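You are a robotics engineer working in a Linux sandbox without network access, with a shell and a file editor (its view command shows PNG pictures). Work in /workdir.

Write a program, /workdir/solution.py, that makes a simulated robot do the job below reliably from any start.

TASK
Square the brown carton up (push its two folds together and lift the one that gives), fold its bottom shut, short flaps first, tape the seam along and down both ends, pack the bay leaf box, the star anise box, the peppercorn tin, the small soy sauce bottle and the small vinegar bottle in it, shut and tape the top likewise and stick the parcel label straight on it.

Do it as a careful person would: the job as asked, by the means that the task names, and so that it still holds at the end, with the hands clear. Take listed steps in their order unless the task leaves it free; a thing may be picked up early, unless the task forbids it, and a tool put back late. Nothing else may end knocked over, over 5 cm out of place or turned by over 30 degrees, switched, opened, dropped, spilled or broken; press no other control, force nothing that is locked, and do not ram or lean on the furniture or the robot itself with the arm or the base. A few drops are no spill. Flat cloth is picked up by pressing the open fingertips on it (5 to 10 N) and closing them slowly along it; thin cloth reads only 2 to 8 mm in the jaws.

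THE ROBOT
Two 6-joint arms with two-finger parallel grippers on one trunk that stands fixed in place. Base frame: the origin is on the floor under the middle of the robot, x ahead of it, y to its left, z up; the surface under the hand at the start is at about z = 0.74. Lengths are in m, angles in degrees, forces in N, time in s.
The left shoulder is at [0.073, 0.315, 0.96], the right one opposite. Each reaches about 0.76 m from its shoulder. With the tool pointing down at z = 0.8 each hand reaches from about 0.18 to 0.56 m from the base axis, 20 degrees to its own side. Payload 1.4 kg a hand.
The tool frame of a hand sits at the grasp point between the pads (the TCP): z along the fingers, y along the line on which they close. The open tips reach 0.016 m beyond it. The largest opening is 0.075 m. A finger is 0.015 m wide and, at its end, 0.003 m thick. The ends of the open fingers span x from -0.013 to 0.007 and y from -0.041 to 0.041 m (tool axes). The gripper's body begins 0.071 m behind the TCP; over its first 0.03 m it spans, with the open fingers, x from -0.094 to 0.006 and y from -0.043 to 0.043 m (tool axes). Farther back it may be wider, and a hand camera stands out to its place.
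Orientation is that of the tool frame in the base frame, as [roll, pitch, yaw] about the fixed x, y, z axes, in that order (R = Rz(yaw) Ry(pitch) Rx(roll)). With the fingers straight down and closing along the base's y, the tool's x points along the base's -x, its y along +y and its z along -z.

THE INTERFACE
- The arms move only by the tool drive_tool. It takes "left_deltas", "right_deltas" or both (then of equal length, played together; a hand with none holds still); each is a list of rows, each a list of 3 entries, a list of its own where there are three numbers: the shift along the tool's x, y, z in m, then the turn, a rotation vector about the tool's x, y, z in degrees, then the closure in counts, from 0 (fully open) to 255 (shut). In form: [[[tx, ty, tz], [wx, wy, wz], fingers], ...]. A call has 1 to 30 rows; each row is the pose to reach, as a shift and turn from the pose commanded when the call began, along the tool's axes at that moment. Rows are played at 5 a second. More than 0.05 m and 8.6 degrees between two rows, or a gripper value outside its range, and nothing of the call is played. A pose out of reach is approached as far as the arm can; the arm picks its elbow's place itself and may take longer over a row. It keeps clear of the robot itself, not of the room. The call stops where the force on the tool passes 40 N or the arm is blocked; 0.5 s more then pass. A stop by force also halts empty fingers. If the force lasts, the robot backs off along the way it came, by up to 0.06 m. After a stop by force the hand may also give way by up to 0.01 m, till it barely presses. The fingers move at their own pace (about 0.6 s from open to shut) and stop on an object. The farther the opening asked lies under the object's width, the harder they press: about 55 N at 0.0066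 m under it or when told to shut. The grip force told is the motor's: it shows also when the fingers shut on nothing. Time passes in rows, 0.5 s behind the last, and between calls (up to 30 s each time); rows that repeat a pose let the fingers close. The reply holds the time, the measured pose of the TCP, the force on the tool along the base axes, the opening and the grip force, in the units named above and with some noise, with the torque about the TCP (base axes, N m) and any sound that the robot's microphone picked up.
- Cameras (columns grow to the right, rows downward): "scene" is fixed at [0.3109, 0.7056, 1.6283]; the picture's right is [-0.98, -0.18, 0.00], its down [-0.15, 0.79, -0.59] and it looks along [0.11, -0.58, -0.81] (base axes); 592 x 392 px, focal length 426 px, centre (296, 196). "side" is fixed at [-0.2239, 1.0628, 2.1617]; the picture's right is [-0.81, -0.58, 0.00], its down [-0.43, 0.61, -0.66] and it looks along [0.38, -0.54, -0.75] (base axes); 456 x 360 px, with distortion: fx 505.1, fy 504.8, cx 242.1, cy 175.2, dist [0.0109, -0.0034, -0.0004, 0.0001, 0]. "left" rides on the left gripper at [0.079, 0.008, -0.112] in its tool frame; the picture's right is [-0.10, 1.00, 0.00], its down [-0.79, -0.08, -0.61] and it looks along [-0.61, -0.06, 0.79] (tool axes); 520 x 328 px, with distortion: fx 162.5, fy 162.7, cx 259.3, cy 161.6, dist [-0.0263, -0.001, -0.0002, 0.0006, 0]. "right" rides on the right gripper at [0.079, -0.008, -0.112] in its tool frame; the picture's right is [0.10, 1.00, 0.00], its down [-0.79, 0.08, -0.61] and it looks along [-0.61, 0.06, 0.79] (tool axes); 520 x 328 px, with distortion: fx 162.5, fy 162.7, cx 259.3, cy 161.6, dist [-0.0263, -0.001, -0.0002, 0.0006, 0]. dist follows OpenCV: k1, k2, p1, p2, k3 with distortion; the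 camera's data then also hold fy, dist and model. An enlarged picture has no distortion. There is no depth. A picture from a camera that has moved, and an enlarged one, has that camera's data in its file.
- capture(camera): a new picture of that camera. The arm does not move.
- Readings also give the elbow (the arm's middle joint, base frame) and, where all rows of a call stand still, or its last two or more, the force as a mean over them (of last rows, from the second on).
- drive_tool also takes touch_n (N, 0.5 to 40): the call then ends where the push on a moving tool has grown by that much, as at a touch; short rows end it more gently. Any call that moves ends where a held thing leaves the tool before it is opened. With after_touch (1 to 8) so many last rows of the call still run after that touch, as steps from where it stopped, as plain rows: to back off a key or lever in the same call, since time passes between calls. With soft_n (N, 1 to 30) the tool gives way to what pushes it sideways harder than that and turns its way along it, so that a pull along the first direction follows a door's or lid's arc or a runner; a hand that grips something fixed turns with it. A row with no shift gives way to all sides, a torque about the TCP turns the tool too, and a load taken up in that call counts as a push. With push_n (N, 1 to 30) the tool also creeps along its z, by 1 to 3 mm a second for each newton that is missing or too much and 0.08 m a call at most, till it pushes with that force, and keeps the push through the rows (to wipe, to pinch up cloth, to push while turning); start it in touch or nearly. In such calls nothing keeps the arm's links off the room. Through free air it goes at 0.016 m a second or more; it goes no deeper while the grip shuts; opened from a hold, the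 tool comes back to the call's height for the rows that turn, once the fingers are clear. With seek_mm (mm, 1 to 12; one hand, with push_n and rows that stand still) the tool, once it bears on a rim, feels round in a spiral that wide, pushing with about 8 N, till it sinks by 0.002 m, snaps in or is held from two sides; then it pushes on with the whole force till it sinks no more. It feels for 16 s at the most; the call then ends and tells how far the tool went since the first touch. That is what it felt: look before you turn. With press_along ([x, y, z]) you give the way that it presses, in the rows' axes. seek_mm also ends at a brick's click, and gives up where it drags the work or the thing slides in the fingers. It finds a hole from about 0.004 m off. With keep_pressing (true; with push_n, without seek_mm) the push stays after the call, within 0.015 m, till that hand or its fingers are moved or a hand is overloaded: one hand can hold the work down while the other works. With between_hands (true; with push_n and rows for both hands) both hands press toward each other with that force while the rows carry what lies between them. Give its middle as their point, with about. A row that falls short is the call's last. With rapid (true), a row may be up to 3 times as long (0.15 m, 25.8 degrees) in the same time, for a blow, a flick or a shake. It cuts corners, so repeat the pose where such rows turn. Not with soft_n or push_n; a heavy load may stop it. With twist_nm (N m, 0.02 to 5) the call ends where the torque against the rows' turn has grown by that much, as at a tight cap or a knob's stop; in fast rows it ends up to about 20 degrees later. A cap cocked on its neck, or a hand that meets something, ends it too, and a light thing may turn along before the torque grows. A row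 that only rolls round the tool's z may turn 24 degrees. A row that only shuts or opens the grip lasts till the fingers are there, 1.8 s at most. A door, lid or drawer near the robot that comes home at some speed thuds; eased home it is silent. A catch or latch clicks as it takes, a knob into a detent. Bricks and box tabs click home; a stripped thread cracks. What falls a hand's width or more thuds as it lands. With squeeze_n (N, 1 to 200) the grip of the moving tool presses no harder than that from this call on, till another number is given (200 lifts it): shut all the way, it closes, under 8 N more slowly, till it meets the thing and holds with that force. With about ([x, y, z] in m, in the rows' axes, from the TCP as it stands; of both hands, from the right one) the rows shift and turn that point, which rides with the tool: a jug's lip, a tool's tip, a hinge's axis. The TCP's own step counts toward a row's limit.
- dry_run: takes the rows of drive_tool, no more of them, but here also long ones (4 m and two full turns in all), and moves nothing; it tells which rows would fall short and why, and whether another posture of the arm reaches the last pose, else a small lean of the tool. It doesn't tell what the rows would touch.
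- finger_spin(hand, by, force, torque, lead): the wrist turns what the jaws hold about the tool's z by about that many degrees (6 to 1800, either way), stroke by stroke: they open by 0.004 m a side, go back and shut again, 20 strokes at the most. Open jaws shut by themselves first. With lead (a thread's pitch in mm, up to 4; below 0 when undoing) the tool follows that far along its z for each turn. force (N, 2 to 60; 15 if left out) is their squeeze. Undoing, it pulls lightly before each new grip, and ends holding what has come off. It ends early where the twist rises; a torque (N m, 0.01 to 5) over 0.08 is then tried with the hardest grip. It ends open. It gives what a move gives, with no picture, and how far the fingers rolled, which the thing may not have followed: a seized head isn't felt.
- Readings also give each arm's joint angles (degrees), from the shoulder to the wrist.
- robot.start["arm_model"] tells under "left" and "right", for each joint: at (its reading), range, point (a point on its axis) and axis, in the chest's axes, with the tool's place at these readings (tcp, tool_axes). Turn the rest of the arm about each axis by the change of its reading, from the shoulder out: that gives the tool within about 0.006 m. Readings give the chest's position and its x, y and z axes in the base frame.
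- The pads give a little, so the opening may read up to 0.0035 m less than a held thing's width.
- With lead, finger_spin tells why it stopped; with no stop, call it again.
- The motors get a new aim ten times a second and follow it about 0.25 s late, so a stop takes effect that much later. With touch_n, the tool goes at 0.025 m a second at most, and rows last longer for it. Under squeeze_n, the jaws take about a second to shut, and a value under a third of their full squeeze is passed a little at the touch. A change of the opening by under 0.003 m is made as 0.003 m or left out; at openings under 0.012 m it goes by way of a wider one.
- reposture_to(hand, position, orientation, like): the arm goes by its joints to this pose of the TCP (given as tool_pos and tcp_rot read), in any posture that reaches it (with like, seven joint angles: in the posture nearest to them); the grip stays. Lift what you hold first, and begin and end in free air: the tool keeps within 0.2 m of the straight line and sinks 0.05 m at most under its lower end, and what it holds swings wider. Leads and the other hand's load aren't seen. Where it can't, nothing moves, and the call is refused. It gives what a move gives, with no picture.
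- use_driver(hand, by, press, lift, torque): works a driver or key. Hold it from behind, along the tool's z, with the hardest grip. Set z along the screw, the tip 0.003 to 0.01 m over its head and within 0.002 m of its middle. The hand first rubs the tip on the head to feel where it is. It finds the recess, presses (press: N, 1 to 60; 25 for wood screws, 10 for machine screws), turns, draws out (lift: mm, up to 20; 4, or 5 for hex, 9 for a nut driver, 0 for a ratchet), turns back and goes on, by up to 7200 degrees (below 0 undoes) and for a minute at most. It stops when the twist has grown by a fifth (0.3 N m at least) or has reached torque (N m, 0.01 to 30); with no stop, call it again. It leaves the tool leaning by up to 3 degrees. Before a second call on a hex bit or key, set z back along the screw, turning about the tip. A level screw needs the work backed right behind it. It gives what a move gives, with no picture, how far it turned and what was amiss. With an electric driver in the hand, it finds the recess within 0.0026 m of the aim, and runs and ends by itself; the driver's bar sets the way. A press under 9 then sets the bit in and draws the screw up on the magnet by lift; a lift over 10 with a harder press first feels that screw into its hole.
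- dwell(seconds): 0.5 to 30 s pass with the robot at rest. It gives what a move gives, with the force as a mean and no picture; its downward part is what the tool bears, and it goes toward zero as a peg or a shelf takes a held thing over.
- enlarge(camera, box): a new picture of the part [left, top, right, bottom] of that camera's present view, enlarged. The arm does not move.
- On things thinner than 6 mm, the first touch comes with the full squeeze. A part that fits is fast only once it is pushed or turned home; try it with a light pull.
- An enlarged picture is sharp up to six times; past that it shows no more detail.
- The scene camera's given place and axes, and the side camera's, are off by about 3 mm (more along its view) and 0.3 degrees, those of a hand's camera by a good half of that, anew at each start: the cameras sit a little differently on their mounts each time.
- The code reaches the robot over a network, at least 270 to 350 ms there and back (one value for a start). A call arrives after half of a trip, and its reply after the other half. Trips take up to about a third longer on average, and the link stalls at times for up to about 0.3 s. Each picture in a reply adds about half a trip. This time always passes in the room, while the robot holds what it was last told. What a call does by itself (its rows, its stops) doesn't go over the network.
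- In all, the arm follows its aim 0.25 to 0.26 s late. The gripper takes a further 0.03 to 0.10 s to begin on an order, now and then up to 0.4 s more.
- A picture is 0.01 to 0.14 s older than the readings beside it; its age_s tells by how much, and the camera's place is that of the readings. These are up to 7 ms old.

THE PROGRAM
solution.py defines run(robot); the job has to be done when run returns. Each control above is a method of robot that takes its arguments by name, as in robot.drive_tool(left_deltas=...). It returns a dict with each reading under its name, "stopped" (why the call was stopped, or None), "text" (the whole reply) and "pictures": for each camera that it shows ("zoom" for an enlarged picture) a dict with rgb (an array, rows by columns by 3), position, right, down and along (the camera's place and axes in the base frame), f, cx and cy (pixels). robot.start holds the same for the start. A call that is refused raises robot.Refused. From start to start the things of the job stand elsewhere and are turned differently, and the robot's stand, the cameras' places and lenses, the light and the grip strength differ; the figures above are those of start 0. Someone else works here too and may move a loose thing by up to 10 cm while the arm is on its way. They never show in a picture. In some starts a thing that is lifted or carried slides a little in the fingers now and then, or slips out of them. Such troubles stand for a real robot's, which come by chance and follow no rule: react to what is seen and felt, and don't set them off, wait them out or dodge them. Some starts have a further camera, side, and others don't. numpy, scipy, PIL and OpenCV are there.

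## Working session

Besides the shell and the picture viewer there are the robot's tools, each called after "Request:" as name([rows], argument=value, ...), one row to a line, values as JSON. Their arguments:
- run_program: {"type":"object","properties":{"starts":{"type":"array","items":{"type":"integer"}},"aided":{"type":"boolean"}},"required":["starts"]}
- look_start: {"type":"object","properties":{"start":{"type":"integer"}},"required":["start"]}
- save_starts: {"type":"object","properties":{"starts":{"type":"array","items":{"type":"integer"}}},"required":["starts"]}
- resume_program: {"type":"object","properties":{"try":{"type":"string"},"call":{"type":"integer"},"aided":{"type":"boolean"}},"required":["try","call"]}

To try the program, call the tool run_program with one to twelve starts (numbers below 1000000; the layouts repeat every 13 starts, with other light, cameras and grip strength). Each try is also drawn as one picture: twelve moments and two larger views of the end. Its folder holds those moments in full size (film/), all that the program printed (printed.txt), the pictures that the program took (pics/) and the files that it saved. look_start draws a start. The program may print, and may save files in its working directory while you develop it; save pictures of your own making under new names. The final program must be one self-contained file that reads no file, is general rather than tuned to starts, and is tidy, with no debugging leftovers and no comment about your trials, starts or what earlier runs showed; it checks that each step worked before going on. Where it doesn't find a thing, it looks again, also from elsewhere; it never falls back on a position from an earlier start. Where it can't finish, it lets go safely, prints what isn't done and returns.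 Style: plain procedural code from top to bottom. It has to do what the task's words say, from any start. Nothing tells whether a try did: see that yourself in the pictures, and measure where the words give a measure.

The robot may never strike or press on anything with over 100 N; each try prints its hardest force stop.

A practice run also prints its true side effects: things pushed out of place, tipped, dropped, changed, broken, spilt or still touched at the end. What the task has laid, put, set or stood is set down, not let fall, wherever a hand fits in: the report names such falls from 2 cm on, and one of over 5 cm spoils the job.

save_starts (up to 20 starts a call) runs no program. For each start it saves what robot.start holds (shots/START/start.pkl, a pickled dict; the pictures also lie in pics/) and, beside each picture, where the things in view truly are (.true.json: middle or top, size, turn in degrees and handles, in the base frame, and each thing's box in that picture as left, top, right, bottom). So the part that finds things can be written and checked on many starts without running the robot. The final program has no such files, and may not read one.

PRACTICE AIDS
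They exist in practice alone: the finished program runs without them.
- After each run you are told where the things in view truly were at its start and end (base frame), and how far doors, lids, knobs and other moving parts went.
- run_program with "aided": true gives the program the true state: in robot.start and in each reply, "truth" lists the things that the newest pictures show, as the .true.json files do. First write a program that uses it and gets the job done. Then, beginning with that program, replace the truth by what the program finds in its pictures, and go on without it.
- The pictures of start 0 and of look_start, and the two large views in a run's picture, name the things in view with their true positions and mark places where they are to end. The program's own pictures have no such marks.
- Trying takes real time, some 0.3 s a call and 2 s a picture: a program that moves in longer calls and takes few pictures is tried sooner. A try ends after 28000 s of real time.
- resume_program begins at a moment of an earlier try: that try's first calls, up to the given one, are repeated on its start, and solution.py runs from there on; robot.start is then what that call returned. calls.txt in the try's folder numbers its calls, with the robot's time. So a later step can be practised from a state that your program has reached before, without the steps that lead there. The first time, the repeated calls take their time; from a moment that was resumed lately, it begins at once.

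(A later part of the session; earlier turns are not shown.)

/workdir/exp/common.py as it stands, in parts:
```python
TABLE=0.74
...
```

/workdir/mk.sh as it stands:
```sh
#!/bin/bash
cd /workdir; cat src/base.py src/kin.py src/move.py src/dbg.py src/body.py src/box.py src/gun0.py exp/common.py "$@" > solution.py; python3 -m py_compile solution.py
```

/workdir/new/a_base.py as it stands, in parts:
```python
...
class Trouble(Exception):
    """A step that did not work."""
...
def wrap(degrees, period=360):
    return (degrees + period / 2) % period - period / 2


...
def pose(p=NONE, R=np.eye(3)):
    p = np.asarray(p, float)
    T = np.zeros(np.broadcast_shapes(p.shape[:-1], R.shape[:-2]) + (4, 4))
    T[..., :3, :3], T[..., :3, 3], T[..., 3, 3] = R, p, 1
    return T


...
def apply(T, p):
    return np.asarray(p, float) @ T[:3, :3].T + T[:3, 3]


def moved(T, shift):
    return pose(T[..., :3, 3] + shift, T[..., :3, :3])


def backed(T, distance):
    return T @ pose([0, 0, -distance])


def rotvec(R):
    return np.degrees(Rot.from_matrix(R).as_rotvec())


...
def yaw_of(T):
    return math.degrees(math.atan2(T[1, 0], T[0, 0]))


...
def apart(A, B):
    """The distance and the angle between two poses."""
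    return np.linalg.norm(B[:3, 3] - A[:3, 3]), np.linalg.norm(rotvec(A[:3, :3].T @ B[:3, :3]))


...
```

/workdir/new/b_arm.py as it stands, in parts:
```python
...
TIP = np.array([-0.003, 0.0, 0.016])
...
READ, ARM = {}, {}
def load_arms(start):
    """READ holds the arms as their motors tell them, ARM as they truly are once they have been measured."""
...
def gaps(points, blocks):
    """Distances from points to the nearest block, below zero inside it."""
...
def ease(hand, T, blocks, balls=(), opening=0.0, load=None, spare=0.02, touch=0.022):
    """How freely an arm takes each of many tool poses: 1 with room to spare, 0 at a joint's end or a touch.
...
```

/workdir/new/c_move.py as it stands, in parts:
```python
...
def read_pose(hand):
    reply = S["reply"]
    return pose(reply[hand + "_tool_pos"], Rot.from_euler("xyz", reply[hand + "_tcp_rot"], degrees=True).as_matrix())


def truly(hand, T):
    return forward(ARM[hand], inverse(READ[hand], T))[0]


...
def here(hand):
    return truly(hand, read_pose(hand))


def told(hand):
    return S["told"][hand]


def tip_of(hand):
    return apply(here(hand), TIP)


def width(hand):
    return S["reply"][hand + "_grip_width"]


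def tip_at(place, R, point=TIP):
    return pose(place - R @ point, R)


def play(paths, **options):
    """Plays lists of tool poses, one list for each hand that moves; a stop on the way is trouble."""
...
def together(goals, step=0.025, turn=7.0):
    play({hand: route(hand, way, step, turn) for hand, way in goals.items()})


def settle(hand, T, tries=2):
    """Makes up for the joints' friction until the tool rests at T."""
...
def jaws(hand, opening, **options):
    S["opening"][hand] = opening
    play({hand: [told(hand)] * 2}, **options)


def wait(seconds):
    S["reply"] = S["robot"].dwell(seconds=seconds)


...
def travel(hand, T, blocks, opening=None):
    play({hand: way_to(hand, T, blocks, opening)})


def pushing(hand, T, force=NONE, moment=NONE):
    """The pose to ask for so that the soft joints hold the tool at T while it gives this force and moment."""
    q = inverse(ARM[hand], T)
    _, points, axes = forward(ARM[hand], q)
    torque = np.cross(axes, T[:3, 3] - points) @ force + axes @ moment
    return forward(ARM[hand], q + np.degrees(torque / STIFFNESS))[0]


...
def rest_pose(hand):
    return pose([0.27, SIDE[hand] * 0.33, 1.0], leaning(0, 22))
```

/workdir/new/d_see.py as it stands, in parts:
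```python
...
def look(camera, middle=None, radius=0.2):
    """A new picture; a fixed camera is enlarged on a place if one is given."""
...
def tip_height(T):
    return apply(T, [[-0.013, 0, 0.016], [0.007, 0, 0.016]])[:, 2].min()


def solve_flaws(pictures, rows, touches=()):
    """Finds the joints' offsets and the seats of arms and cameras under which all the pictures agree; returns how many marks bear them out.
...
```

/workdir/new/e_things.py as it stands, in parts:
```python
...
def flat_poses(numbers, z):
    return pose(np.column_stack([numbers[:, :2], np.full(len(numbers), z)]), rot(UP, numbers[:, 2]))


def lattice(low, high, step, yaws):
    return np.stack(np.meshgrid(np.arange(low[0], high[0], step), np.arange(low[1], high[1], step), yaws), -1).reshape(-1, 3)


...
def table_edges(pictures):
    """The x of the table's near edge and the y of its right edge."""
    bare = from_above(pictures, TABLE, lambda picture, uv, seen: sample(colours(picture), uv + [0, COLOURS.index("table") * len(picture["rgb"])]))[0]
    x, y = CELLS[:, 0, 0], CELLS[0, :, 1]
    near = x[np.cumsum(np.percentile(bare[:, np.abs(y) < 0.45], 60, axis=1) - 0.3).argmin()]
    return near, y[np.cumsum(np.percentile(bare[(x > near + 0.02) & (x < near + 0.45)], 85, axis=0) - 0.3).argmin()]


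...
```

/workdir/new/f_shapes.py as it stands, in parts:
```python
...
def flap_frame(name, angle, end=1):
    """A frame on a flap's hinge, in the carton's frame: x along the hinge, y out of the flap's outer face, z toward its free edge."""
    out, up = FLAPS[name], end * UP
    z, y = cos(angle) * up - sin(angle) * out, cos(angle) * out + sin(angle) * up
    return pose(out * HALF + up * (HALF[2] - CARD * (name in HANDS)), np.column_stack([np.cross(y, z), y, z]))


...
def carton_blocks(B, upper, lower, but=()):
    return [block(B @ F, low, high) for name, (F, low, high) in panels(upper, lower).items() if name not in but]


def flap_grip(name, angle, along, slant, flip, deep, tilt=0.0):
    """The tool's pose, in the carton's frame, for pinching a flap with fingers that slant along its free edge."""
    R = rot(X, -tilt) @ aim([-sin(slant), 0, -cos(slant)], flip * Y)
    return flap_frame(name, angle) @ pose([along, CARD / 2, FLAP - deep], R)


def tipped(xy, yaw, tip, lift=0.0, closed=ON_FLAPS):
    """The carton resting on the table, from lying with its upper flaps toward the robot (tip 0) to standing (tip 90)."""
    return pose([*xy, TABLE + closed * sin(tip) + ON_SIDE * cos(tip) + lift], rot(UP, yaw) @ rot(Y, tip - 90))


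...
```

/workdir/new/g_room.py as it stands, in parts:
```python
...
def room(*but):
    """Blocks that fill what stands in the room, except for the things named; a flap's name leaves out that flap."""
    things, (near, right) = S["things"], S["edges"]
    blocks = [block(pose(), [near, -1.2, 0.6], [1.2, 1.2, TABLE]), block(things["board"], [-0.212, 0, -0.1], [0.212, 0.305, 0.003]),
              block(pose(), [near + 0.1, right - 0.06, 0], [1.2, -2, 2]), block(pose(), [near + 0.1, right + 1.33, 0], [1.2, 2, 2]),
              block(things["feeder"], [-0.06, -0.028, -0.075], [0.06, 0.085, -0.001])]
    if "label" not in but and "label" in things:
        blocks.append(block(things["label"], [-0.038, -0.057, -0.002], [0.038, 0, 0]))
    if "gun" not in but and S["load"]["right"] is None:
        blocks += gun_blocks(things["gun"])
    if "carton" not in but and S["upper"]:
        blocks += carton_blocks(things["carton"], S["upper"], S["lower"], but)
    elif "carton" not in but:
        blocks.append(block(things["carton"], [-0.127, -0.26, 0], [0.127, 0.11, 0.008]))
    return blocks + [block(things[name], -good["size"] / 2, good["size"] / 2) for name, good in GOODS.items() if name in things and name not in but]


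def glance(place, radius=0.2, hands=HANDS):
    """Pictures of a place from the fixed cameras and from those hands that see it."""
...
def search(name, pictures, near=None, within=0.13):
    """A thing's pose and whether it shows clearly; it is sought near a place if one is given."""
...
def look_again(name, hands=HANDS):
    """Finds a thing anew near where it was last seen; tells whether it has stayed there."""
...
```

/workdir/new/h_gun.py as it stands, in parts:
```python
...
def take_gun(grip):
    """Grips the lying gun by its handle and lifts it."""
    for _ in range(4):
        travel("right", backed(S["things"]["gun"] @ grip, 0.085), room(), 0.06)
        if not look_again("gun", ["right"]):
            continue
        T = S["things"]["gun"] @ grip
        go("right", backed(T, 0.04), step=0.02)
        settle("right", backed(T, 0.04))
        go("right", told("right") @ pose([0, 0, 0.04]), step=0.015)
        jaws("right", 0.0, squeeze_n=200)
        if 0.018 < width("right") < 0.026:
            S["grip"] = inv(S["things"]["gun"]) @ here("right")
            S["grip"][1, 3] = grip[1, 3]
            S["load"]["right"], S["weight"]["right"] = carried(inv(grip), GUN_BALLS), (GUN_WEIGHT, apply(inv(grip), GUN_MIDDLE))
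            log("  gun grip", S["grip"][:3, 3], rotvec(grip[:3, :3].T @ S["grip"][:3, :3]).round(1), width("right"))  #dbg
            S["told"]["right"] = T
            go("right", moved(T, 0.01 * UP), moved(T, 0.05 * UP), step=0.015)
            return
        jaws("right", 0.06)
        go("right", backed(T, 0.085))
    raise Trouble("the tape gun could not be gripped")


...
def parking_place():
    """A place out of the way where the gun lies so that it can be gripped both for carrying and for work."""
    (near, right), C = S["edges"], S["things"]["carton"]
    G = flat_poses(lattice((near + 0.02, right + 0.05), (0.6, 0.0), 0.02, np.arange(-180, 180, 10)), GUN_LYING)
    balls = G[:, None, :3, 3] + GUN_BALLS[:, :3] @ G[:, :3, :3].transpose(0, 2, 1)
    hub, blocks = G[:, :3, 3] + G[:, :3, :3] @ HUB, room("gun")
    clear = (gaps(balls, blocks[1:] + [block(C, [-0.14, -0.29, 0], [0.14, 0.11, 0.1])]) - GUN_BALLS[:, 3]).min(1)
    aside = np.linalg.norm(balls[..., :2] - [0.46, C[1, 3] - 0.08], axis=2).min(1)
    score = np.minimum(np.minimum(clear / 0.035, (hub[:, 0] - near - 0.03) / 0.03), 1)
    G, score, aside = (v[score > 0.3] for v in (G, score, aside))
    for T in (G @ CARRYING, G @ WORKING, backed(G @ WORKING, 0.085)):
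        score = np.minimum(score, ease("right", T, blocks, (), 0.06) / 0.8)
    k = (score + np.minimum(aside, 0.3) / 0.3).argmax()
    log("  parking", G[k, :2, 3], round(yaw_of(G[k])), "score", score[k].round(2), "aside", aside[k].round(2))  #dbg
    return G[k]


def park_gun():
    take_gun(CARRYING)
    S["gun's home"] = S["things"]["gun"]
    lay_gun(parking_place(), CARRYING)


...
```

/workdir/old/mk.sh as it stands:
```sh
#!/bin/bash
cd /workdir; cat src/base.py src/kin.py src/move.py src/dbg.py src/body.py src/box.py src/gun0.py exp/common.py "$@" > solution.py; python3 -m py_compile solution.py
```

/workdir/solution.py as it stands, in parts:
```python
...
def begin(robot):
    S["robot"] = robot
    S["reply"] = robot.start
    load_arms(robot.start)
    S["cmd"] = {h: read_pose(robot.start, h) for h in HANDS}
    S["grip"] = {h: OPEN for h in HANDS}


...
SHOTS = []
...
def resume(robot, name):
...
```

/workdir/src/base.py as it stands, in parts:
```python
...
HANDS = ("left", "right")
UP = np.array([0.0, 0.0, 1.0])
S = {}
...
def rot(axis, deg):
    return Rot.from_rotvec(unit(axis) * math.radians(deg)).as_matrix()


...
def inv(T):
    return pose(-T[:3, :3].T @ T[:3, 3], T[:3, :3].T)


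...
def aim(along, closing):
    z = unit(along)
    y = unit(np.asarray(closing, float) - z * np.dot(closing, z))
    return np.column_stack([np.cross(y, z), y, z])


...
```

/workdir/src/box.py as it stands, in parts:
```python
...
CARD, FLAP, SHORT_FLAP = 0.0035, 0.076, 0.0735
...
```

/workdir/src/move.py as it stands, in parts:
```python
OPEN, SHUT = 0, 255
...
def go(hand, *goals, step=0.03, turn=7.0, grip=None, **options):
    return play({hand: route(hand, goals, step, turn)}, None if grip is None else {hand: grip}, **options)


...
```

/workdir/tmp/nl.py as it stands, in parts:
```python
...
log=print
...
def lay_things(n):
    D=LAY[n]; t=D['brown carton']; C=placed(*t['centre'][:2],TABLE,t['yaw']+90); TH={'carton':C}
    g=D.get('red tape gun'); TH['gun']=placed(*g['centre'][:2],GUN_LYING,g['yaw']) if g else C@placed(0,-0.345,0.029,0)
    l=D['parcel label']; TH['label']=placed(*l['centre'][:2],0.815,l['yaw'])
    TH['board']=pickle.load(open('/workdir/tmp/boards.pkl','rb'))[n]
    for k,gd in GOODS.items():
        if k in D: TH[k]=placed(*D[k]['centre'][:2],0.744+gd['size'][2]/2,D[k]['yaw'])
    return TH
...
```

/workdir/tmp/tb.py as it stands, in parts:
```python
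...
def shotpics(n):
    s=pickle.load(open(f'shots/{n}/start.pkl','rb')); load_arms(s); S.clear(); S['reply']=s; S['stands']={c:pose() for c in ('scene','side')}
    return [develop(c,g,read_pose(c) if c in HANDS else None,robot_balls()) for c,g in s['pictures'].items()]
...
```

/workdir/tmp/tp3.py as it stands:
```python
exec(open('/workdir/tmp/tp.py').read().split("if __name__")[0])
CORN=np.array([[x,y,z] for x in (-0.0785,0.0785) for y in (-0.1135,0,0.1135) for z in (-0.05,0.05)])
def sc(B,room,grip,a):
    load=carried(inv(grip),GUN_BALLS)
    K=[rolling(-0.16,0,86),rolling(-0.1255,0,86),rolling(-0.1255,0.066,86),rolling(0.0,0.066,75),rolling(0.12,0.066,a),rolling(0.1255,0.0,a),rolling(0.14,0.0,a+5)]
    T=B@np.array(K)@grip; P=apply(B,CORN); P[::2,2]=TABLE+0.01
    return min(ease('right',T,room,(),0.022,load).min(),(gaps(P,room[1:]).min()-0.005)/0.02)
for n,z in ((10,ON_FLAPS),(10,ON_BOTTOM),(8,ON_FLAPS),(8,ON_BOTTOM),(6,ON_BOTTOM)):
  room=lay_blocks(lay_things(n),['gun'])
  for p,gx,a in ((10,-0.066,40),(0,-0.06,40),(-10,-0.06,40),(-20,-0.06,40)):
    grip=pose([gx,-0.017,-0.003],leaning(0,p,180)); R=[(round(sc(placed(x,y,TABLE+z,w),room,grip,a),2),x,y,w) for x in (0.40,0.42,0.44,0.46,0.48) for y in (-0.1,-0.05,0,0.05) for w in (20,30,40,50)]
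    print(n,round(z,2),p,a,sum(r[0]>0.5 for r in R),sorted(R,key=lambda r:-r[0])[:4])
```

```bash
cd /workdir; tail -n 12 runs/059_start13/solution.py | cut -c1-260; cut -c1-150 runs/059_start13/log.txt; cut -c1-150 runs/060_start13/log.txt; cat tmp/tp5.py | cut -c1-260
```

```text
    resume(robot,'056_start13'); B=true_standing(); g=gun_grip(1,10); off=np.zeros(3); c=apply(B,[0,-0.11,0.05]); Y=0.1255; Z=0.066
    lo={'left':np.zeros(3)}
    for t,al,w,f in ((42,0.05,0.065,17),(46,0.06,0.055,16),(48,0.07,0.045,14),(48,0.08,0.045,14)):
        S['grip']['left']=counts(w); T=lifted('left',tip(apply(B,[0,al,0.054]),holdR(B,t))); servo({'left':(T,-f*UP,Z3,UP)},lo,tag=f'lean{t}')
    log(inverse('left',T))
    roll_to(B,g,-0.15,0.008,88,Z3,off); roll_to(B,g,-0.125,0.008,88,Z3,off)
    roll_to(B,g,-Y+0.008,0.008,88,(0,3,0),off,(0,1,0))
    for z in (0.025,0.04,0.055,0.067,0.078): roll_to(B,g,-Y+0.008,z,88,(0,3,3),off,(0,1,0))
    shot('edge','side',c,0.12)
    roll_to(B,g,-0.09,0.078,85,(0,3,0),off,UP)
    for y,a in ((-0.075,80),(-0.055,75),(-0.035,75),(-0.015,75)): roll_to(B,g,y,Z+0.006,a,(0,3,-5),off,UP)
    two('top',c,0.13); shot('lefthand','left')
resumed at 467.0 state of 465.8
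lean42 l o=[0 0 0] e=[-1 -1 2] c=[0.47, -0.053] y=24 sh=90 l=92 r=90 f=90 b=90
lean46 l o=[0 1 0] e=[ 2 -8 4] c=[0.471, -0.052] y=25 sh=89 l=92 r=90 f=90 b=90
lean48 l o=[-1 6 0] e=[4 2 5] c=[0.473, -0.05] y=25 sh=89 l=92 r=90 f=90 b=90
lean48 l o=[-3 5 0] e=[-1 0 4] c=[0.473, -0.05] y=25 sh=89 l=92 r=90 f=90 b=90
(array([ 28.6963,  15.4009, 106.1662,  16.9749,  63.2322, -27.0129]), 61.23222174300327)
y=-0.150 z=0.008 a=88 o=[0 0 0] e=[ 0 -0 -6] F=[ 3 -1 -6] c=[0.473, -0.05] y=25 sh=89 l=92 r=90 f=90 b=90 gun_err=[-3 -5 -8]
y=-0.125 z=0.008 a=88 o=[-0 0 4] e=[ 3 -2 4] F=[ 7 -3 -3] c=[0.473, -0.05] y=25 sh=89 l=92 r=90 f=90 b=90 gun_err=[-3 -5 -9]
y=-0.117 z=0.008 a=88 o=[-2 2 2] e=[-0 5 1] F=[ 6 -5 -2] c=[0.473, -0.05] y=25 sh=89 l=92 r=90 f=90 b=90 gun_err=[-3 -8 -8]
y=-0.117 z=0.025 a=88 o=[-2 2 1] e=[13 4 17] F=[ 4 -5 -4] c=[0.472, -0.05] y=25 sh=89 l=92 r=90 f=90 b=90 gun_err=[-3 -8 -9]
y=-0.117 z=0.040 a=88 o=[-11 2 -11] e=[14 5 19] F=[ 4 -4 -2] c=[0.472, -0.05] y=25 sh=89 l=92 r=90 f=90 b=90 gun_err=[-2 -8 -9]
y=-0.117 z=0.055 a=88 o=[-21 2 -24] e=[ 7 17 18] F=[ 4 -2 -0] c=[0.473, -0.05] y=25 sh=89 l=92 r=90 f=90 b=90 gun_err=[-1 -8 -8]
y=-0.117 z=0.067 a=88 o=[-26 2 -37] e=[ 4 21 8] F=[ 6 -2 1] c=[0.472, -0.05] y=25 sh=89 l=92 r=90 f=90 b=90 gun_err=[-2 -6 -9]
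y=-0.117 z=0.078 a=88 o=[-29 2 -40] e=[-5 33 -2] F=[ 2 -2 -4] c=[0.472, -0.05] y=25 sh=89 l=92 r=90 f=90 b=90 gun_err=[-2 -7 -9]
y=-0.090 z=0.078 a=85 o=[-25 2 -38] e=[-0 37 -3] F=[ 2 -2 1] c=[0.472, -0.05] y=25 sh=89 l=92 r=90 f=90 b=90 gun_err=[-2 -7 -8]
y=-0.075 z=0.072 a=80 o=[-25 -24 -38] e=[ 2 22 0] F=[ 1 -1 7] heard: rip c=[0.472, -0.05] y=25 sh=89 l=92 r=90 f=90 b=90 gun_err=[-1 -6 -6]
y=-0.055 z=0.072 a=75 o=[-27 -40 -38] e=[ 4 5 -0] F=[ 1 -0 7] c=[0.472, -0.05] y=25 sh=89 l=92 r=90 f=90 b=90 gun_err=[-0 -7 -5]
y=-0.035 z=0.072 a=75 o=[-29 -40 -38] e=[ 3 -5 -0] F=[ 2 -1 6] c=[0.472, -0.05] y=25 sh=89 l=92 r=90 f=90 b=90 gun_err=[-0 -9 -4]
y=-0.015 z=0.072 a=75 o=[-31 -36 -38] e=[-0 -3 -0] F=[-2 -2 3] heard: rip c=[0.472, -0.05] y=25 sh=89 l=92 r=90 f=90 b=90 gun_err=[ -0 -10 -5]
top
   truth c=[0.402, -0.082, 0.866] yaw=-65.0 tilt=90 z=[0.816, 0.917] lbf=92 lw=89 bbf=90 Fbf=90 bw=91 ltf=1 rbf=90
resumed at 502.8 state of 501.2
y=0.005 z=0.072 a=75 o=[-31 -34 -30] e=[-5 -3 -1] F=[-3 -1 0] heard: rip c=[0.472, -0.05] y=25 sh=89 l=92 r=90 f=90 b=90 gun_err=[ 0 -9 -4]
y=0.020 z=0.072 a=75 o=[-27 -32 -30] e=[-3 1 -1] F=[-2 -2 1] heard: rip c=[0.472, -0.05] y=25 sh=89 l=92 r=90 f=90 b=90 gun_err=[ 0 -10 -5]
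free
   truth c=[0.402, -0.082, 0.866] yaw=-65.0 tilt=90 z=[0.816, 0.917] lbf=92 lw=89 Fbf=90 bbf=90 bw=91 ltf=1 rbf=90
y=0.040 z=0.072 a=70 o=[-25 -33 -30] e=[-2 6 -2] F=[-2 -3 1] heard: rip c=[0.472, -0.05] y=25 sh=89 l=92 r=90 f=90 b=90 gun_err=[ 1 -10 -5]
y=0.060 z=0.072 a=64 o=[-24 -37 -30] e=[-1 3 -4] F=[-4 -5 1] heard: rip c=[0.472, -0.05] y=25 sh=89 l=92 r=90 f=90 b=90 gun_err=[ 2 -10 -3]
y=0.080 z=0.072 a=58 o=[-24 -39 -30] e=[-0 1 -6] F=[-2 -3 2] heard: rip c=[0.472, -0.05] y=25 sh=89 l=92 r=90 f=90 b=90 gun_err=[ 3 -10 -3]
y=0.100 z=0.072 a=52 o=[-24 -40 -30] e=[-3 -6 -9] F=[-3 -3 4] c=[0.472, -0.05] y=25 sh=89 l=92 r=90 f=90 b=90 gun_err=[ 4 -10 -1]
y=0.115 z=0.072 a=48 o=[-22 -35 -30] e=[ -4 -5 -11] F=[-4 -5 3] heard: rip c=[0.472, -0.05] y=25 sh=89 l=92 r=90 f=90 b=90 gun_err=[ 5 -9 -1]
y=0.130 z=0.072 a=45 o=[-19 -32 -30] e=[ -4 -5 -13] F=[-2 -4 3] heard: rip c=[0.472, -0.05] y=25 sh=89 l=92 r=90 f=90 b=90 gun_err=[ 6 -8 -1]
y=0.140 z=0.060 a=45 o=[-16 -28 -30] e=[ -8 -29 -3] F=[-0 -2 2] heard: rip c=[0.472, -0.05] y=25 sh=89 l=92 r=90 f=90 b=90 gun_err=[ 6 -7 1]
y=0.135 z=0.045 a=45 o=[-11 -28 -28] e=[ -5 -30 11] F=[-1 -1 6] c=[0.472, -0.05] y=25 sh=89 l=92 r=90 f=90 b=90 gun_err=[ 5 -4 1]
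y=0.130 z=0.030 a=45 o=[ -7 -28 -36] e=[ 3 -27 24] F=[-3 2 10] c=[0.472, -0.05] y=25 sh=89 l=92 r=90 f=90 b=90 gun_err=[ 5 -5 3]
y=0.130 z=0.015 a=45 o=[ -9 -28 -40] e=[ 9 -28 37] F=[-1 3 14] c=[0.472, -0.05] y=25 sh=89 l=92 r=90 f=90 b=90 gun_err=[ 4 -5 5]
down
   truth c=[0.402, -0.082, 0.866] yaw=-65.0 tilt=90 z=[0.816, 0.917] lbf=92 lw=89 Fbf=90 bbf=90 ltf=1 bw=91 rbf=90
y=0.128 z=0.012 a=55 o=[-15 -28 -40] e=[ 9 -47 39] F=[ 1 4 12] heard: rip c=[0.472, -0.05] y=25 sh=89 l=92 r=90 f=90 b=90 gun_err=[ 3 -6 6]
y=0.128 z=0.012 a=65 o=[-22 -28 -40] e=[ 15 -48 46] F=[-0 2 13] heard: rip c=[0.472, -0.05] y=25 sh=89 l=92 r=90 f=90 b=90 gun_err=[ 1 -10 4]
y=0.128 z=0.012 a=75 o=[-32 -28 -40] e=[ 23 -38 56] F=[-0 0 12] heard: rip c=[0.473, -0.05] y=25 sh=89 l=92 r=90 f=90 b=90 gun_err=[ 1 -13 1]
y=0.128 z=0.012 a=85 o=[-40 -28 -40] e=[ 28 -23 62] F=[-1 -0 6] heard: rip c=[0.473, -0.05] y=25 sh=89 l=92 r=90 f=90 b=90 gun_err=[ 0 -11 -2]
cut
   truth c=[0.403, -0.082, 0.866] yaw=-65.0 tilt=90 z=[0.816, 0.917] lbf=92 Fbf=90 lw=89 bbf=90 rbf=90 ltf=1 bw=91
exec(open('/workdir/tmp/tp3.py').read().split("for n,z in")[0])
H=[(x,y,h,l,r) for x in (0.025,) for y in (-0.03,0.02,0.06) for h in (-90,-120,-150,180,150) for l in (10,25,38,50) for r in range(-180,180,30)]
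HP=np.array([holder(*h) for h in H])
for n,z in ((8,ON_FLAPS),):
 room=lay_blocks(lay_things(n),['gun'])
 for p,a in ((3,40),(3,30),(3,20),(-8,30),(12,40)):
  grip=pose([-0.06,-0.017,-0.003],leaning(0,p,180)); load=carried(inv(grip),GUN_BALLS); R=[]
  for x in (0.40,0.42,0.44,0.46,0.48):
    for y in (-0.125,-0.1,-0.075,-0.05,0,0.05):
      for w in (10,20,30,40,45,50,55,60,70):
        B=placed(x,y,TABLE+z,w); s0=sc(B,room,grip,a)
        if s0<0.2: continue
        balls=np.vstack([np.vstack([outline('right',t),carried(t,load)]) for t in B@np.array([rolling(0.115,0.066,a),rolling(0.13,0,a)])@grip])
        s=ease('left',B@HP,room+carton_blocks(B,SHUT,SHUT),balls,0.0)
        R.append((round(min(s0,s.max()),2),x,y,w,round(s0,2),round(s.max(),2),H[s.argmax()]))
  print(n,z,p,a); [print('  ',*r) for r in sorted(R,key=lambda r:-r[0])[:3]]
```

```bash
cd /workdir; python3 - <<'EOF'
p='new/g_room.py'; s=open(p).read()
s=s.replace('''    if "gun" not in but and S["load"]["right"] is None:''','''    if "gun" not in but and "gun" in things:''')
open(p,'w').write(s)
p='new/h_gun.py'; s=open(p).read()
s=s.replace('''    """Grips the lying gun by its handle and lifts it."""''','''    """Grips the lying gun by its handle and lifts it; returns where it lay."""''')
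s=s.replace('''            S["grip"] = inv(S["things"]["gun"]) @ here("right")
            S["grip"][1, 3] = grip[1, 3]
''','''            G = S["things"].pop("gun")
''')
s=s.replace('''            log("  gun grip", S["grip"][:3, 3], rotvec(grip[:3, :3].T @ S["grip"][:3, :3]).round(1), width("right"))  #dbg
''','''            log("  gun grip", mm((inv(G) @ here("right"))[:3, 3] - grip[:3, 3]), rotvec(T[:3, :3].T @ here("right")[:3, :3]).round(1), width("right"))  #dbg
''')
s=s.replace('''moved(T, 0.05 * UP), step=0.015)
            return
''','''moved(T, 0.05 * UP), step=0.015)
            return G
''')
s=s.replace('''    take_gun(CARRYING)
    S["gun's home"] = S["things"]["gun"]
''','''    S["gun's home"] = take_gun(CARRYING)
''')
open(p,'w').write(s)
EOF
cat > new/i_open.py <<'EOF'
# ---------------------------------------------------------------- squaring the carton up and standing it up

FOLD_AXES = {"left": aim([0.3, -0.9, -1], [0, 1, -0.9]), "right": aim([0.3, 0.65, -1], [0, 1, 0.65])}


def beside_fold(hand, y, z):
    return S["things"]["carton"] @ tip_at([-0.02, y, z], FOLD_AXES[hand])


def feel_table():
    """Rests the shut fingertips on the table beside both folds, and puts the arms' measure right by it; returns how high the tips read."""
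    outside = {"left": 0.135, "right": -0.287}
    for _ in range(4):
        for hand in ("right", "left"):
            travel(hand, beside_fold(hand, outside[hand], 0.045), room(), 0.0)
        if look_again("carton"):
            break
    for z in (-0.012, -0.022, -0.032):
        together({hand: [beside_fold(hand, outside[hand], z)] for hand in HANDS}, 0.008)
        if all(tip_of(hand)[2] > TABLE + z + 0.008 for hand in HANDS):
            break
    together({hand: [beside_fold(hand, outside[hand], tip_of(hand)[2] - TABLE - 0.006)] for hand in HANDS}, 0.008)
    log("  touched", z, [mm(tip_height(here(hand)) - TABLE) for hand in HANDS])  #dbg
    solve_flaws(*S["survey"], [(hand, read_pose(hand), TABLE) for hand in HANDS])
    S["told"] = {hand: truly(hand, S["sent"][hand]) for hand in HANDS}
    look_again("carton")
    return {hand: tip_of(hand)[2] - TABLE for hand in HANDS}


def break_fold(ground, height):
    """Pushes the folds together and lifts the right one; returns both tools' poses at the folds if it gives."""
    across = S["things"]["carton"][:3, 1]
    z = ground["right"] + height
    together({"left": [beside_fold("left", 0.13, ground["left"] + 0.002), beside_fold("left", 0.104, ground["left"])],
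              "right": [beside_fold("right", -0.28, z + 0.003), beside_fold("right", -0.268, z + 0.003)]}, 0.006)
    for _ in range(3):
        go("right", moved(told("right"), 0.006 * across + UP * (TABLE + z - tip_of("right")[2])))
    L, R = here("left"), here("right")
    log("  at folds", [mm(apply(inv(S["things"]["carton"]), tip_of(hand))) for hand in HANDS], mm(z))  #dbg
    together({"left": [pushing("left", L, -6 * across - 2 * UP)], "right": [pushing("right", R, 7 * across)]}, 0.006)
    for force in (13, 18, 24):
        together({"left": [pushing("left", L, -0.85 * force * across - 2 * UP)],
                  "right": [pushing("right", moved(R, 0.035 * UP + 0.002 * across), force * (across - 0.05 * UP))]}, 0.008)
        shift = tip_of("right") - apply(R, TIP)
        log("  force", force, mm(shift), truth_line())  #dbg
        if shift[2] > 0.015 and shift @ across < 0.025:
            return L, R
        if shift @ across >= 0.025:
            break
    together({"left": [L, beside_fold("left", 0.135, 0.02)], "right": [backed(R, 0.01), beside_fold("right", -0.287, 0.03)]}, 0.01)
    return None


def square_up():
    """Opens the flat carton and leans it far over the other way until its creases keep it square."""
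    ground = feel_table()
    for height in (0.008, 0.0065, 0.0095, 0.008):
        folds = break_fold(ground, height)
        if folds:
            break
        look_again("carton")
    else:
        raise Trouble("the carton does not open")
    (L, R), C = folds, S["things"]["carton"]
    ahead, across = C[:3, 0], C[:3, 1]

    def arc(a):
        shift = 0.15 * (1 - cos(a)) * across + (0.15 * sin(a) - 0.005 - 0.012 * min(a / 90, 1)) * UP
        return pose(R[:3, 3] + shift, rot(ahead, 0.3 * min(a, 70)) @ R[:3, :3])

    angles = np.arange(17.5, 124, 3.5)
    play({"right": [pushing("right", arc(a), max(3, 8 - a / 20) * rot(ahead, -0.6 * min(a, 40)) @ across) for a in angles],
          "left": [pushing("left", tip_at(apply(L, TIP), rot(ahead, -np.clip(a - 60, 0, 12)) @ L[:3, :3]), -4 * across - 3 * UP) for a in angles]})
    log("  over", mm(tip_of("right") - apply(arc(angles[-1]), TIP)), truth_line("over"))  #dbg
    for _ in range(4):
        wait(30)
    play({"right": [arc(a) for a in range(115, 50, -6)], "left": [moved(here("left"), 0.003 * k * (across + 1.5 * UP)) for k in range(11)]})
    S["upper"], S["lower"] = dict(OPEN), dict(OPEN)
    S["things"]["carton"] = tipped(apply(C, [0, (inv(C) @ L @ pose(TIP))[1, 3] - 0.113, 0])[:2], yaw_of(C), 0)


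def stand_up(closed):
    """Hooks the lying carton's highest flap, tips the carton onto its other end and stands it where its flaps can be folded."""
    find_carton()
    B, W = S["things"]["carton"], folding_place(closed)
    options = [(along, slant, flip, tilt) for along in (-0.03, 0, 0.03, 0.06) for slant in (0, 15, 30, 45, 60) for flip in (1, -1) for tilt in (20, 30, 40)]

    def carton(tip, hooked):
        pivot = B[:2, 3] + B[:2, :2] @ [0, 0] - B[:2, 2] * (closed - closed * cos(tip) + ON_SIDE * sin(tip))
        share = np.clip((tip - hooked) / (90 - hooked), 0, 1)
        share = share * share * (3 - 2 * share)
        yaw = math.degrees(math.atan2(-B[1, 2], -B[0, 2]))
        return tipped(pivot + share * (W[:2, 3] - pivot), yaw + share * (yaw_of(W) - yaw), tip, 0.012 * min(1, 5 * share), closed)

    choices = []
    for hand in HANDS:
        s, blocks = -SIDE[hand], room("carton")
        loose = np.array([flap_grip("far", 0, s * along, s * slant, flip, 0.014, tilt) for along, slant, flip, tilt in options])
        tight = np.array([flap_grip("far", 0, s * along, s * slant, flip, 0.014) for along, slant, flip, _ in options])
        score = np.min([ease(hand, T, blocks + carton_blocks(B, S["upper"], S["lower"], ["far"]), (), 0.05) for T in (B @ loose, backed(B @ loose, 0.06))]
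                       + [ease(hand, carton(tip, 30) @ tight, blocks) for tip in (45, 60, 75, 90)], 0)
        choices += [(min(room_left, 0.8) - option[3] / 150 - abs(option[0]) * 2 - option[1] / 400, hand, option, room_left) for option, room_left in zip(options, score)]
    _, hand, (along, slant, flip, tilt), score = max(choices)
    log("  stand-up", hand, along, slant, flip, tilt, round(score, 2))  #dbg

    def grip(tip):
        return carton(tip, tilt) @ flap_grip("far", 0, -SIDE[hand] * along, -SIDE[hand] * slant, flip, 0.014, max(tilt - tip, 0))

    travel(OTHER[hand], rest_pose(OTHER[hand]), room())
    travel(hand, backed(grip(0), 0.06), room(), 0.05)
    settle(hand, backed(grip(0), 0.06))
    go(hand, told(hand) @ pose([0, 0, 0.06]), step=0.012)
    log("  at flap", mm(tip_of(hand) - apply(grip(0), TIP)), truth_line("at flap"))  #dbg
    for tip in range(10, tilt + 1, 10):
        S["opening"][hand] = 0.012 + 0.04 * sin(tilt - tip) / cos(tilt - tip)
        go(hand, grip(tip - 5), grip(tip), step=0.012)
    log("  hooked", truth_line("hooked"))  #dbg
    jaws(hand, 0.0, squeeze_n=20)
    if not 0.0015 < width(hand) < 0.006:
        raise Trouble("the carton's flap was missed")
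    play({hand: [grip(tip) for tip in np.linspace(tilt, 90, 22)[1:]]})
    go(hand, moved(told(hand), -0.014 * UP), step=0.004)
    jaws(hand, 0.03)
    go(hand, backed(told(hand), 0.055), step=0.02)
    S["things"]["carton"] = W
    log("  stood", truth_line("stood"))  #dbg


EOF
cat > new/j_flaps.py <<'EOF'
# ---------------------------------------------------------------- folding the flaps

SHORT_GRIPS = {hand: flap_grip(hand, 0, 0, -30 * SIDE[hand], SIDE[hand], 0.015) for hand in HANDS}
PAD_GAP = 0.04


def pad_pose(hand, angle, off=0.001):
    """The tool, in the carton's frame, with the pad of its outer finger on the short flap of its side."""
    s = SIDE[hand]
    lean = np.interp(angle, [95, 145], [22, 8]) if hand == "left" else 34
    R = aim([0.13, -s * sin(lean), -cos(lean)], Y)
    place = apply(flap_frame(hand, angle), [-0.028 * s, CARD + off, np.interp(angle, [90, 140], [0.053, 0.043])])
    return tip_at(place, R, TIP + s * PAD_GAP / 2 * Y)


def corner_grip(name, angle, slant):
    """The left hand, in the carton's frame, pinching a long flap at its left corner."""
    s = 1 if name == "near" else -1
    return flap_grip(name, angle, 0.092 * s, slant * s, -s, 0.02)


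def best_place(needs, height, yaws, *but):
    """Where the standing carton leaves most room for tool poses in its frame, each as (hand, pose, opening, load); also that room."""
    near, blocks = S["edges"][0], room("carton", *but)
    B = flat_poses(lattice((0.34, -0.16), (0.55, 0.21), 0.0125, yaws), TABLE + height)
    rim = np.vstack([np.linspace([s * 0.08, -0.115, 0], [s * 0.08, 0.115, 0], 7) for s in (-1, 0, 1)]) + (0.012 - height) * UP
    rim = B[:, None, :3, 3] + rim @ B[:, :3, :3].transpose(0, 2, 1)
    score = np.minimum((rim[..., 0].min(1) - near) / 0.025, np.minimum(gaps(rim, blocks[1:]).min(1) / 0.04, 1))
    total = score.copy()
    for hand, T, opening, load in needs:
        B, score, total = (v[score >= min(0.15, score.max())] for v in (B, score, total))
        own = ease(hand, B @ T, blocks, (), opening, load)
        score, total = np.minimum(score, own), total + own
    k = (score + 0.5 * total / (1 + len(needs))).argmax()
    log("  place", B[k, :2, 3], round(yaw_of(B[k])), "score", score[k].round(2))  #dbg
    return B[k], score[k]


def folding_needs(slant):
    needs = [(hand, T, PAD_GAP, None) for hand in HANDS for T in (SHORT_GRIPS[hand], backed(SHORT_GRIPS[hand], 0.055), pad_pose(hand, 0), pad_pose(hand, 98))]
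    needs += [("left", corner_grip(name, angle, slant), 0.004, None) for name in ("far", "near") for angle in (78, 0, 45)]
    return needs + [("left", pad_pose("left", 150), PAD_GAP, None), ("left", backed(corner_grip("near", 0, slant), 0.05), 0.04, None)]


def folding_place(height):
    places = {slant: best_place(folding_needs(slant), height, np.arange(-10, 46, 5)) for slant in (80, 70)}
    S["slant"] = max(places, key=lambda slant: places[slant][1] + slant / 100)
    return places[S["slant"]][0]


EOF
cat > tmp/t_place.py <<'EOF'
exec(open('/workdir/tmp/tb.py').read().split("if __name__")[0])
def mm(v): return np.round(np.asarray(v)*1000).astype(int)
if not os.path.exists('tmp/edges.pkl'):
    pickle.dump([table_edges([p for p in shotpics(n) if p['camera'] not in HANDS]) for n in range(13)],open('tmp/edges.pkl','wb'))
EDGES=pickle.load(open('tmp/edges.pkl','rb'))
def setup(n,park=True):
    load_arms(st); TH=lay_things(n); TH['feeder']=TH['label']; S.clear(); S.update(things=TH,edges=EDGES[n],upper=None,lower=None)
    if park:
        S["gun's home"]=TH.pop('gun'); TH['gun']=parking_place()
if __name__=='__main__':
  for n in range(13):
    t=time.time(); print(n,np.round(EDGES[n],2)); setup(n); folding_place(ON_FLAPS)
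    for k in GOODS: S['things'].pop(k)
    folding_place(ON_BOTTOM); print('   t',round(time.time()-t,1))
EOF
python3 tmp/t_place.py 2>&1 | tr '\n' ' ' | sed 's/   t/\n/g' | cut -c1-330
```

```text
0 [ 0.27 -0.69]   parking [ 0.312 -0.636] 20 score 1.0 aside 0.56   place [ 0.453 -0.11 ] 5 score 0.7   place [ 0.39  -0.147] 5 score 0.67   place [ 0.503 -0.097] 5 score 0.65   place [ 0.465 -0.147] 5 score 0.52 
 1.8 1 [ 0.27 -0.65]   parking [ 0.31 -0.6 ] 20 score 1.0 aside 0.58   place [ 0.453 -0.11 ] 5 score 0.7   place [ 0.39  -0.147] 5 score 0.67   place [ 0.503 -0.097] 5 score 0.65   place [ 0.465 -0.147] 5 score 0.52 
 1.8 2 [ 0.32 -0.62]   parking [ 0.358 -0.572] 30 score 1.0 aside 0.54   place [ 0.453 -0.11 ] 5 score 0.7   place [ 0.44  -0.097] 10 score 0.66   place [ 0.503 -0.097] 5 score 0.65   place [ 0.465 -0.147] 5 score 0.52 
 1.2 3 [ 0.23 -0.53]   parking [ 0.268 -0.476] 20 score 1.0 aside 0.57   place [ 0.453 -0.097] 5 score 0.69   place [ 0.428 -0.097] 10 score 0.66   place [ 0.503 -0.097] 5 score 0.6   place [ 0.503 -0.097] 10 score 0.44 
 1.9 4 [ 0.22 -0.69]   parking [ 0.262 -0.64 ] 10 score 1.0 aside 0.59   place [ 0.453 -0.11 ] 5 score 0.7   place [ 0.39  -0.147] 5 score 0.67   place [ 0.465 -0.135] 0 score 0.63   place [ 0.465 -0.147] 5 score 0.52 
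 1.8 5 [ 0.22 -0.71]   parking [ 0.258 -0.66 ] 10 score 1.0 aside 0.56   place [ 0.453 -0.11 ] 5 score 0.7   place [ 0.39  -0.147] 5 score 0.67   place [ 0.503 -0.097] 5 score 0.65   place [ 0.465 -0.147] 5 score 0.52 
 1.8 6 [ 0.22 -0.73]   parking [ 0.262 -0.682] 10 score 1.0 aside 0.58   place [ 0.453 -0.11 ] 5 score 0.7   place [ 0.39  -0.147] 5 score 0.67   place [ 0.465 -0.135] 0 score 0.63   place [ 0.465 -0.147] 5 score 0.52 
 1.7 7 [ 0.22 -0.7 ]   parking [ 0.262 -0.648] 10 score 1.0 aside 0.6   place [ 0.453 -0.11 ] 5 score 0.7   place [ 0.39  -0.147] 5 score 0.67   place [ 0.465 -0.135] 0 score 0.63   place [ 0.465 -0.147] 5 score 0.52 
 1.8 8 [ 0.22 -0.54]   parking [ 0.256 -0.49 ] 10 score 1.0 aside 0.59   place [ 0.44  -0.085] 5 score 0.67   place [ 0.428 -0.085] 10 score 0.62   place [ 0.478 -0.11 ] 0 score 0.54   place [ 0.49 -0.11] 10 score 0.37 
 1.6 9 [ 0.32 -0.73]   parking [ 0.358 -0.66 ] 20 score 1.0 aside 0.53   place [ 0.453 -0.11 ] 5 score 0.7   place [ 0.44  -0.097] 10 score 0.66   place [ 0.503 -0.097] 5 score 0.65   place [ 0.465 -0.147] 5 score 0.52 
 0.9 10 [ 0.22 -0.6 ]   parking [ 0.262 -0.55 ] 10 score 1.0 aside 0.5   place [ 0.453 -0.11 ] 5 score 0.7   place [ 0.39  -0.147] 5 score 0.67   place [ 0.503 -0.097] 5 score 0.65   place [ 0.465 -0.147] 5 score 0.52 
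 1.6 11 [ 0.26 -0.59]   parking [ 0.304 -0.542] 20 score 1.0 aside 0.57   place [ 0.453 -0.11 ] 5 score 0.7   place [ 0.39  -0.147] 5 score 0.67   place [ 0.503 -0.097] 5 score 0.65   place [ 0.465 -0.147] 5 score 0.52 
 1.7 12 [ 0.27 -0.68]   parking [ 0.312 -0.632] 20 score 1.0 aside 0.57   place [ 0.453 -0.11 ] 5 score 0.7   place [ 0.39  -0.147] 5 score 0.67   place [ 0.503 -0.097] 5 score 0.65   place [ 0.465 -0.147] 5 score 0.52 
 1.6 
```

```bash
cd /workdir; python3 - <<'EOF'
p='new/h_gun.py'; s=open(p).read()
old=s[s.index('    score = np.minimum(np.minimum(clear / 0.035'):s.index('    log("  parking"')]
new='''    inside = np.minimum(hub[:, 0] - near, hub[:, 1] - right - 0.02)
    score = np.minimum(np.minimum(clear / 0.035, (inside - 0.03) / 0.04), 1)
    G, score, aside, inside = (v[score > min(0.3, score.max() - 0.1)] for v in (G, score, aside, inside))
    for T in (G @ CARRYING, G @ WORKING, backed(G @ WORKING, 0.085)):
        score = np.minimum(score, ease("right", T, blocks, (), 0.06) / 0.8)
    k = (score + np.minimum(aside, 0.3) / 0.3 + inside).argmax()
'''
s=s.replace(old,new); open(p,'w').write(s)
EOF
cat > new/z_run.py <<'EOF'
# ---------------------------------------------------------------- the job

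STEPS = [
    ("look at the table", survey),
    ("lay the tape gun ready", park_gun),
    ("square the carton up", square_up),
    ("stand the carton on its top flaps", lambda: stand_up(ON_FLAPS)),
]


def let_go():
    pass


def run(robot):
    begin(robot)
    for n, (what, step) in enumerate(STEPS):
        if skip(n):  #dbg
            continue  #dbg
        try:
            step()
        except (Trouble, robot.Refused) as trouble:
            failed(trouble)  #dbg
            print(f"Stopped: {trouble}. Not done: " + "; ".join(what for what, _ in STEPS[n:]) + ".")
            let_go()
            return
        checkpoint(n)  #dbg
    print("The carton is packed, taped and labelled.")
EOF
mkdir -p dev; cat > dev/dev.py <<'EOF'
# ---------------------------------------------------------------- development only
import pickle, copy, os, time, traceback
np.set_printoptions(precision=3, suppress=True, linewidth=220)
LOG = open("log.txt", "w"); SHOTS = []; D = dict(truth={}, fresh={}, shift=np.zeros(3), n=0, kept=[])
def mm(v): return np.round(np.asarray(v) * 1000).astype(int)
def log(*a):
    print(" ".join(" ".join(str(x) for x in a).split()).replace("[ ", "["), file=LOG, flush=True)
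def said(): return " ".join(l for l in S["reply"]["text"].split("\n") if not l.startswith(("left", "right", "chest", "time")))
def after_call(paths):
    s = said()
    if s and s not in ("heard: rip",): log("   said", S["reply"]["time_s"], s[:200])
    D["rips"] = D.get("rips", 0) + s.count("rip")
def note(reply):
    D["fresh"] = {t["name"]: t for t in reply.get("truth") or []}; D["truth"].update(D["fresh"]); D["recent"] = {**D.get("recent", {}), **D["fresh"]}
def after_look(reply, picture): note(reply)
def aided(): return bool(D["truth"])
TRUE_NAMES = {"gun": "red tape gun", "label": "parcel label", "carton": "brown carton"}
def true_miss(name, T):
    t = D["truth"].get(TRUE_NAMES.get(name, name))
    if not t: return ""
    e = T[:2, 3] - t["centre"][:2]
    if name == "carton" and not S["upper"]: D["shift"] = np.r_[e, 0]
    return f"miss {mm(e)} {wrap(yaw_of(T) - t['yaw'] - 90 * (name == 'carton')):.0f}"
def keep(tag, im):
    im = cv2.resize(np.ascontiguousarray(im[..., ::-1]), (520, 344), interpolation=cv2.INTER_AREA)
    cv2.putText(im, tag, (4, 16), cv2.FONT_HERSHEY_SIMPLEX, 0.55, (0, 255, 255), 2); SHOTS.append(im)
    k = (len(SHOTS) - 1) // 9 * 9; ims = SHOTS[k:k + 9]; n = 3 if len(ims) > 4 else 2
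    ims = ims + [np.zeros_like(im)] * (-len(ims) % n)
    cv2.imwrite(f"m{k//9}.jpg", np.vstack([np.hstack(ims[i:i + n]) for i in range(0, len(ims), n)]), [1, 88])
def shot(tag, camera=None, place=None, radius=0.2):
    camera = camera or list(S["whole"])[-1]
    camera = camera if camera in HANDS or camera in S["whole"] else "scene"
    place = S["things"]["carton"][:3, 3] + 0.03 * UP if place is None else place
    picture = look(camera, place, radius); keep(tag, picture["rgb"]); return picture
def peek(camera="scene"): note(S["robot"].capture(camera=camera))
def true_carton():
    """(pose, lying) from the truth, shifted into the program's own frame, nearest in turn to what it believes."""
    B, f = S["things"]["carton"], D["recent"]
    t = f.get("brown carton inside")
    if abs(B[2, 2]) > 0.9 and t:
        xy, yaw = np.array(t["top"][:2]), t["yaw"] + 90
    elif "brown carton" in f:
        t = f["brown carton"]; xy, yaw = np.array(t["centre"][:2]), t["yaw"] + 90
    else: return None
    mine = yaw_of(B) if abs(B[2, 2]) > 0.9 else math.degrees(math.atan2(-B[1, 2], -B[0, 2]))
    return pose([*(xy + D["shift"][:2]), B[2, 3]], rot(UP, wrap(yaw - mine, 180)) @ B[:3, :3])
def truth_line(tag=None, camera=None):
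    if not (aided() and CHATTY): return ""
    D["recent"] = {}
    shot(tag, camera) if tag else peek()
    f = D["recent"]; t = f.get("brown carton inside") or f.get("brown carton"); s = ""
    if t: s = f"c={mm(np.array((t.get('top') or t['centre'])) + D['shift'])} y={t['yaw'] + 90:.0f} t={t['tilt']} "
    for n in ("left", "right", "back"):
        if f"brown carton {n} wall" in f: s += f"{n[0]}w={f[f'brown carton {n} wall']['now']:.0f} "; break
    for end in ("bottom", "top"):
        s += end[0].upper() + ":" + ",".join(f"{n[0]}{f[k]['now']:.0f}" for n in ("left", "right", "front", "back") for k in [f"brown carton {n} {end} flap"] if k in f) + " "
    return s
def record(tag, pictures):
    D["n"] += 1
    pickle.dump(dict(tag=tag, pictures=[{k: v for k, v in p.items() if k != "colours"} for p in pictures], truth=D["recent"], shift=D["shift"], true=true_carton() if aided() else None,
                     S={k: S[k] for k in ("things", "upper", "lower", "edges")}), open(f"rec{D['n']:02d}.pkl", "wb"))
def skip(n):
    if n == 0 and RESUME:
        robot = S["robot"]; state, arm, read, d = pickle.load(open(f"/workdir/runs/{RESUME[0]}/ck{RESUME[1]}.pkl", "rb"))
        S.update(state, robot=robot); ARM.update(arm); READ.update(read); D.update(d, n=0)
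    if n == 0 and not RESUME: note(S["robot"].start)
    return bool(RESUME) and n <= RESUME[1] or n > LAST
def checkpoint(n):
    wait(0.5); log(f"CHECK {n} {STEPS[n][0]} t={S['reply']['time_s']} cpu={time.process_time():.0f}")
    pickle.dump(({k: v for k, v in S.items() if k not in ("robot", "sights")}, ARM, READ, D), open(f"ck{n}.pkl", "wb"))
def failed(trouble):
    log("FAILED", trouble, traceback.format_exc().split("\n")[-12:-2:2])
    if "carton" in S["things"]:
        for camera in S["whole"]: shot("failed", camera, radius=0.3)
_load_arms = load_arms
def load_arms(start):
    if RESUME:
        state, arm, read, d = pickle.load(open(f"/workdir/runs/{RESUME[0]}/ck{RESUME[1]}.pkl", "rb")); ARM.update(arm); READ.update(read)
    else: _load_arms(start)
EOF
cat > dev/stub.py <<'EOF'
def find_carton(tag=""):
    D["recent"] = {}
    before = S["things"]["carton"]
    pictures = glance(before[:3, 3], 0.22); record(tag, pictures)
    B = true_carton(); S["things"]["carton"] = B
    log("  carton", mm(B[:3, 3]), "moved", mm(B[:2, 3] - before[:2, 3]), round(apart(before, B)[1]))
    return apart(before, B)[0] < 0.02
EOF
cat > mk.py <<'EOF'
#!/usr/bin/env python3
"""mk.py [-r try ckpt] [-l last] [-q] [extra files]  |  mk.py final"""
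import sys,glob,re,py_compile
a=sys.argv[1:]; resume=None; last=99; chatty=True; extra=[]
final=a==['final']
while a and not final:
    x=a.pop(0)
    if x=='-r': resume=(glob.glob('/workdir/runs/'+a.pop(0)+'*')[0].split('/')[-1],int(a.pop(0)))
    elif x=='-l': last=int(a.pop(0))
    elif x=='-q': chatty=False
    else: extra.append(x)
src=''.join(open(f).read() for f in sorted(glob.glob('/workdir/new/[a-y]_*.py'))); run=open('/workdir/new/z_run.py').read()
if final: out=''.join(l for l in (src+run).splitlines(True) if '#dbg' not in l)
else: out=src+f'RESUME={resume!r}; LAST={last}; CHATTY={chatty}\n'+open('/workdir/dev/dev.py').read()+run+''.join(open(f).read() for f in extra)
open('/workdir/solution.py','w').write(out); py_compile.compile('/workdir/solution.py',doraise=True)
if resume:
    t=re.search(rf'CHECK {resume[1]} .* t=([\d.]+)',open(f'/workdir/runs/{resume[0]}/log.txt').read()).group(1)
    print(resume[0],[l.strip() for l in open(f'/workdir/runs/{resume[0]}/calls.txt') if abs(float(l.split()[1])-float(t))<0.11])
EOF
chmod +x mk.py; mv mk.sh old/; ./mk.py dev/stub.py; python3 -m pyflakes solution.py 2>/dev/null | head
```

```text
(no output)
```

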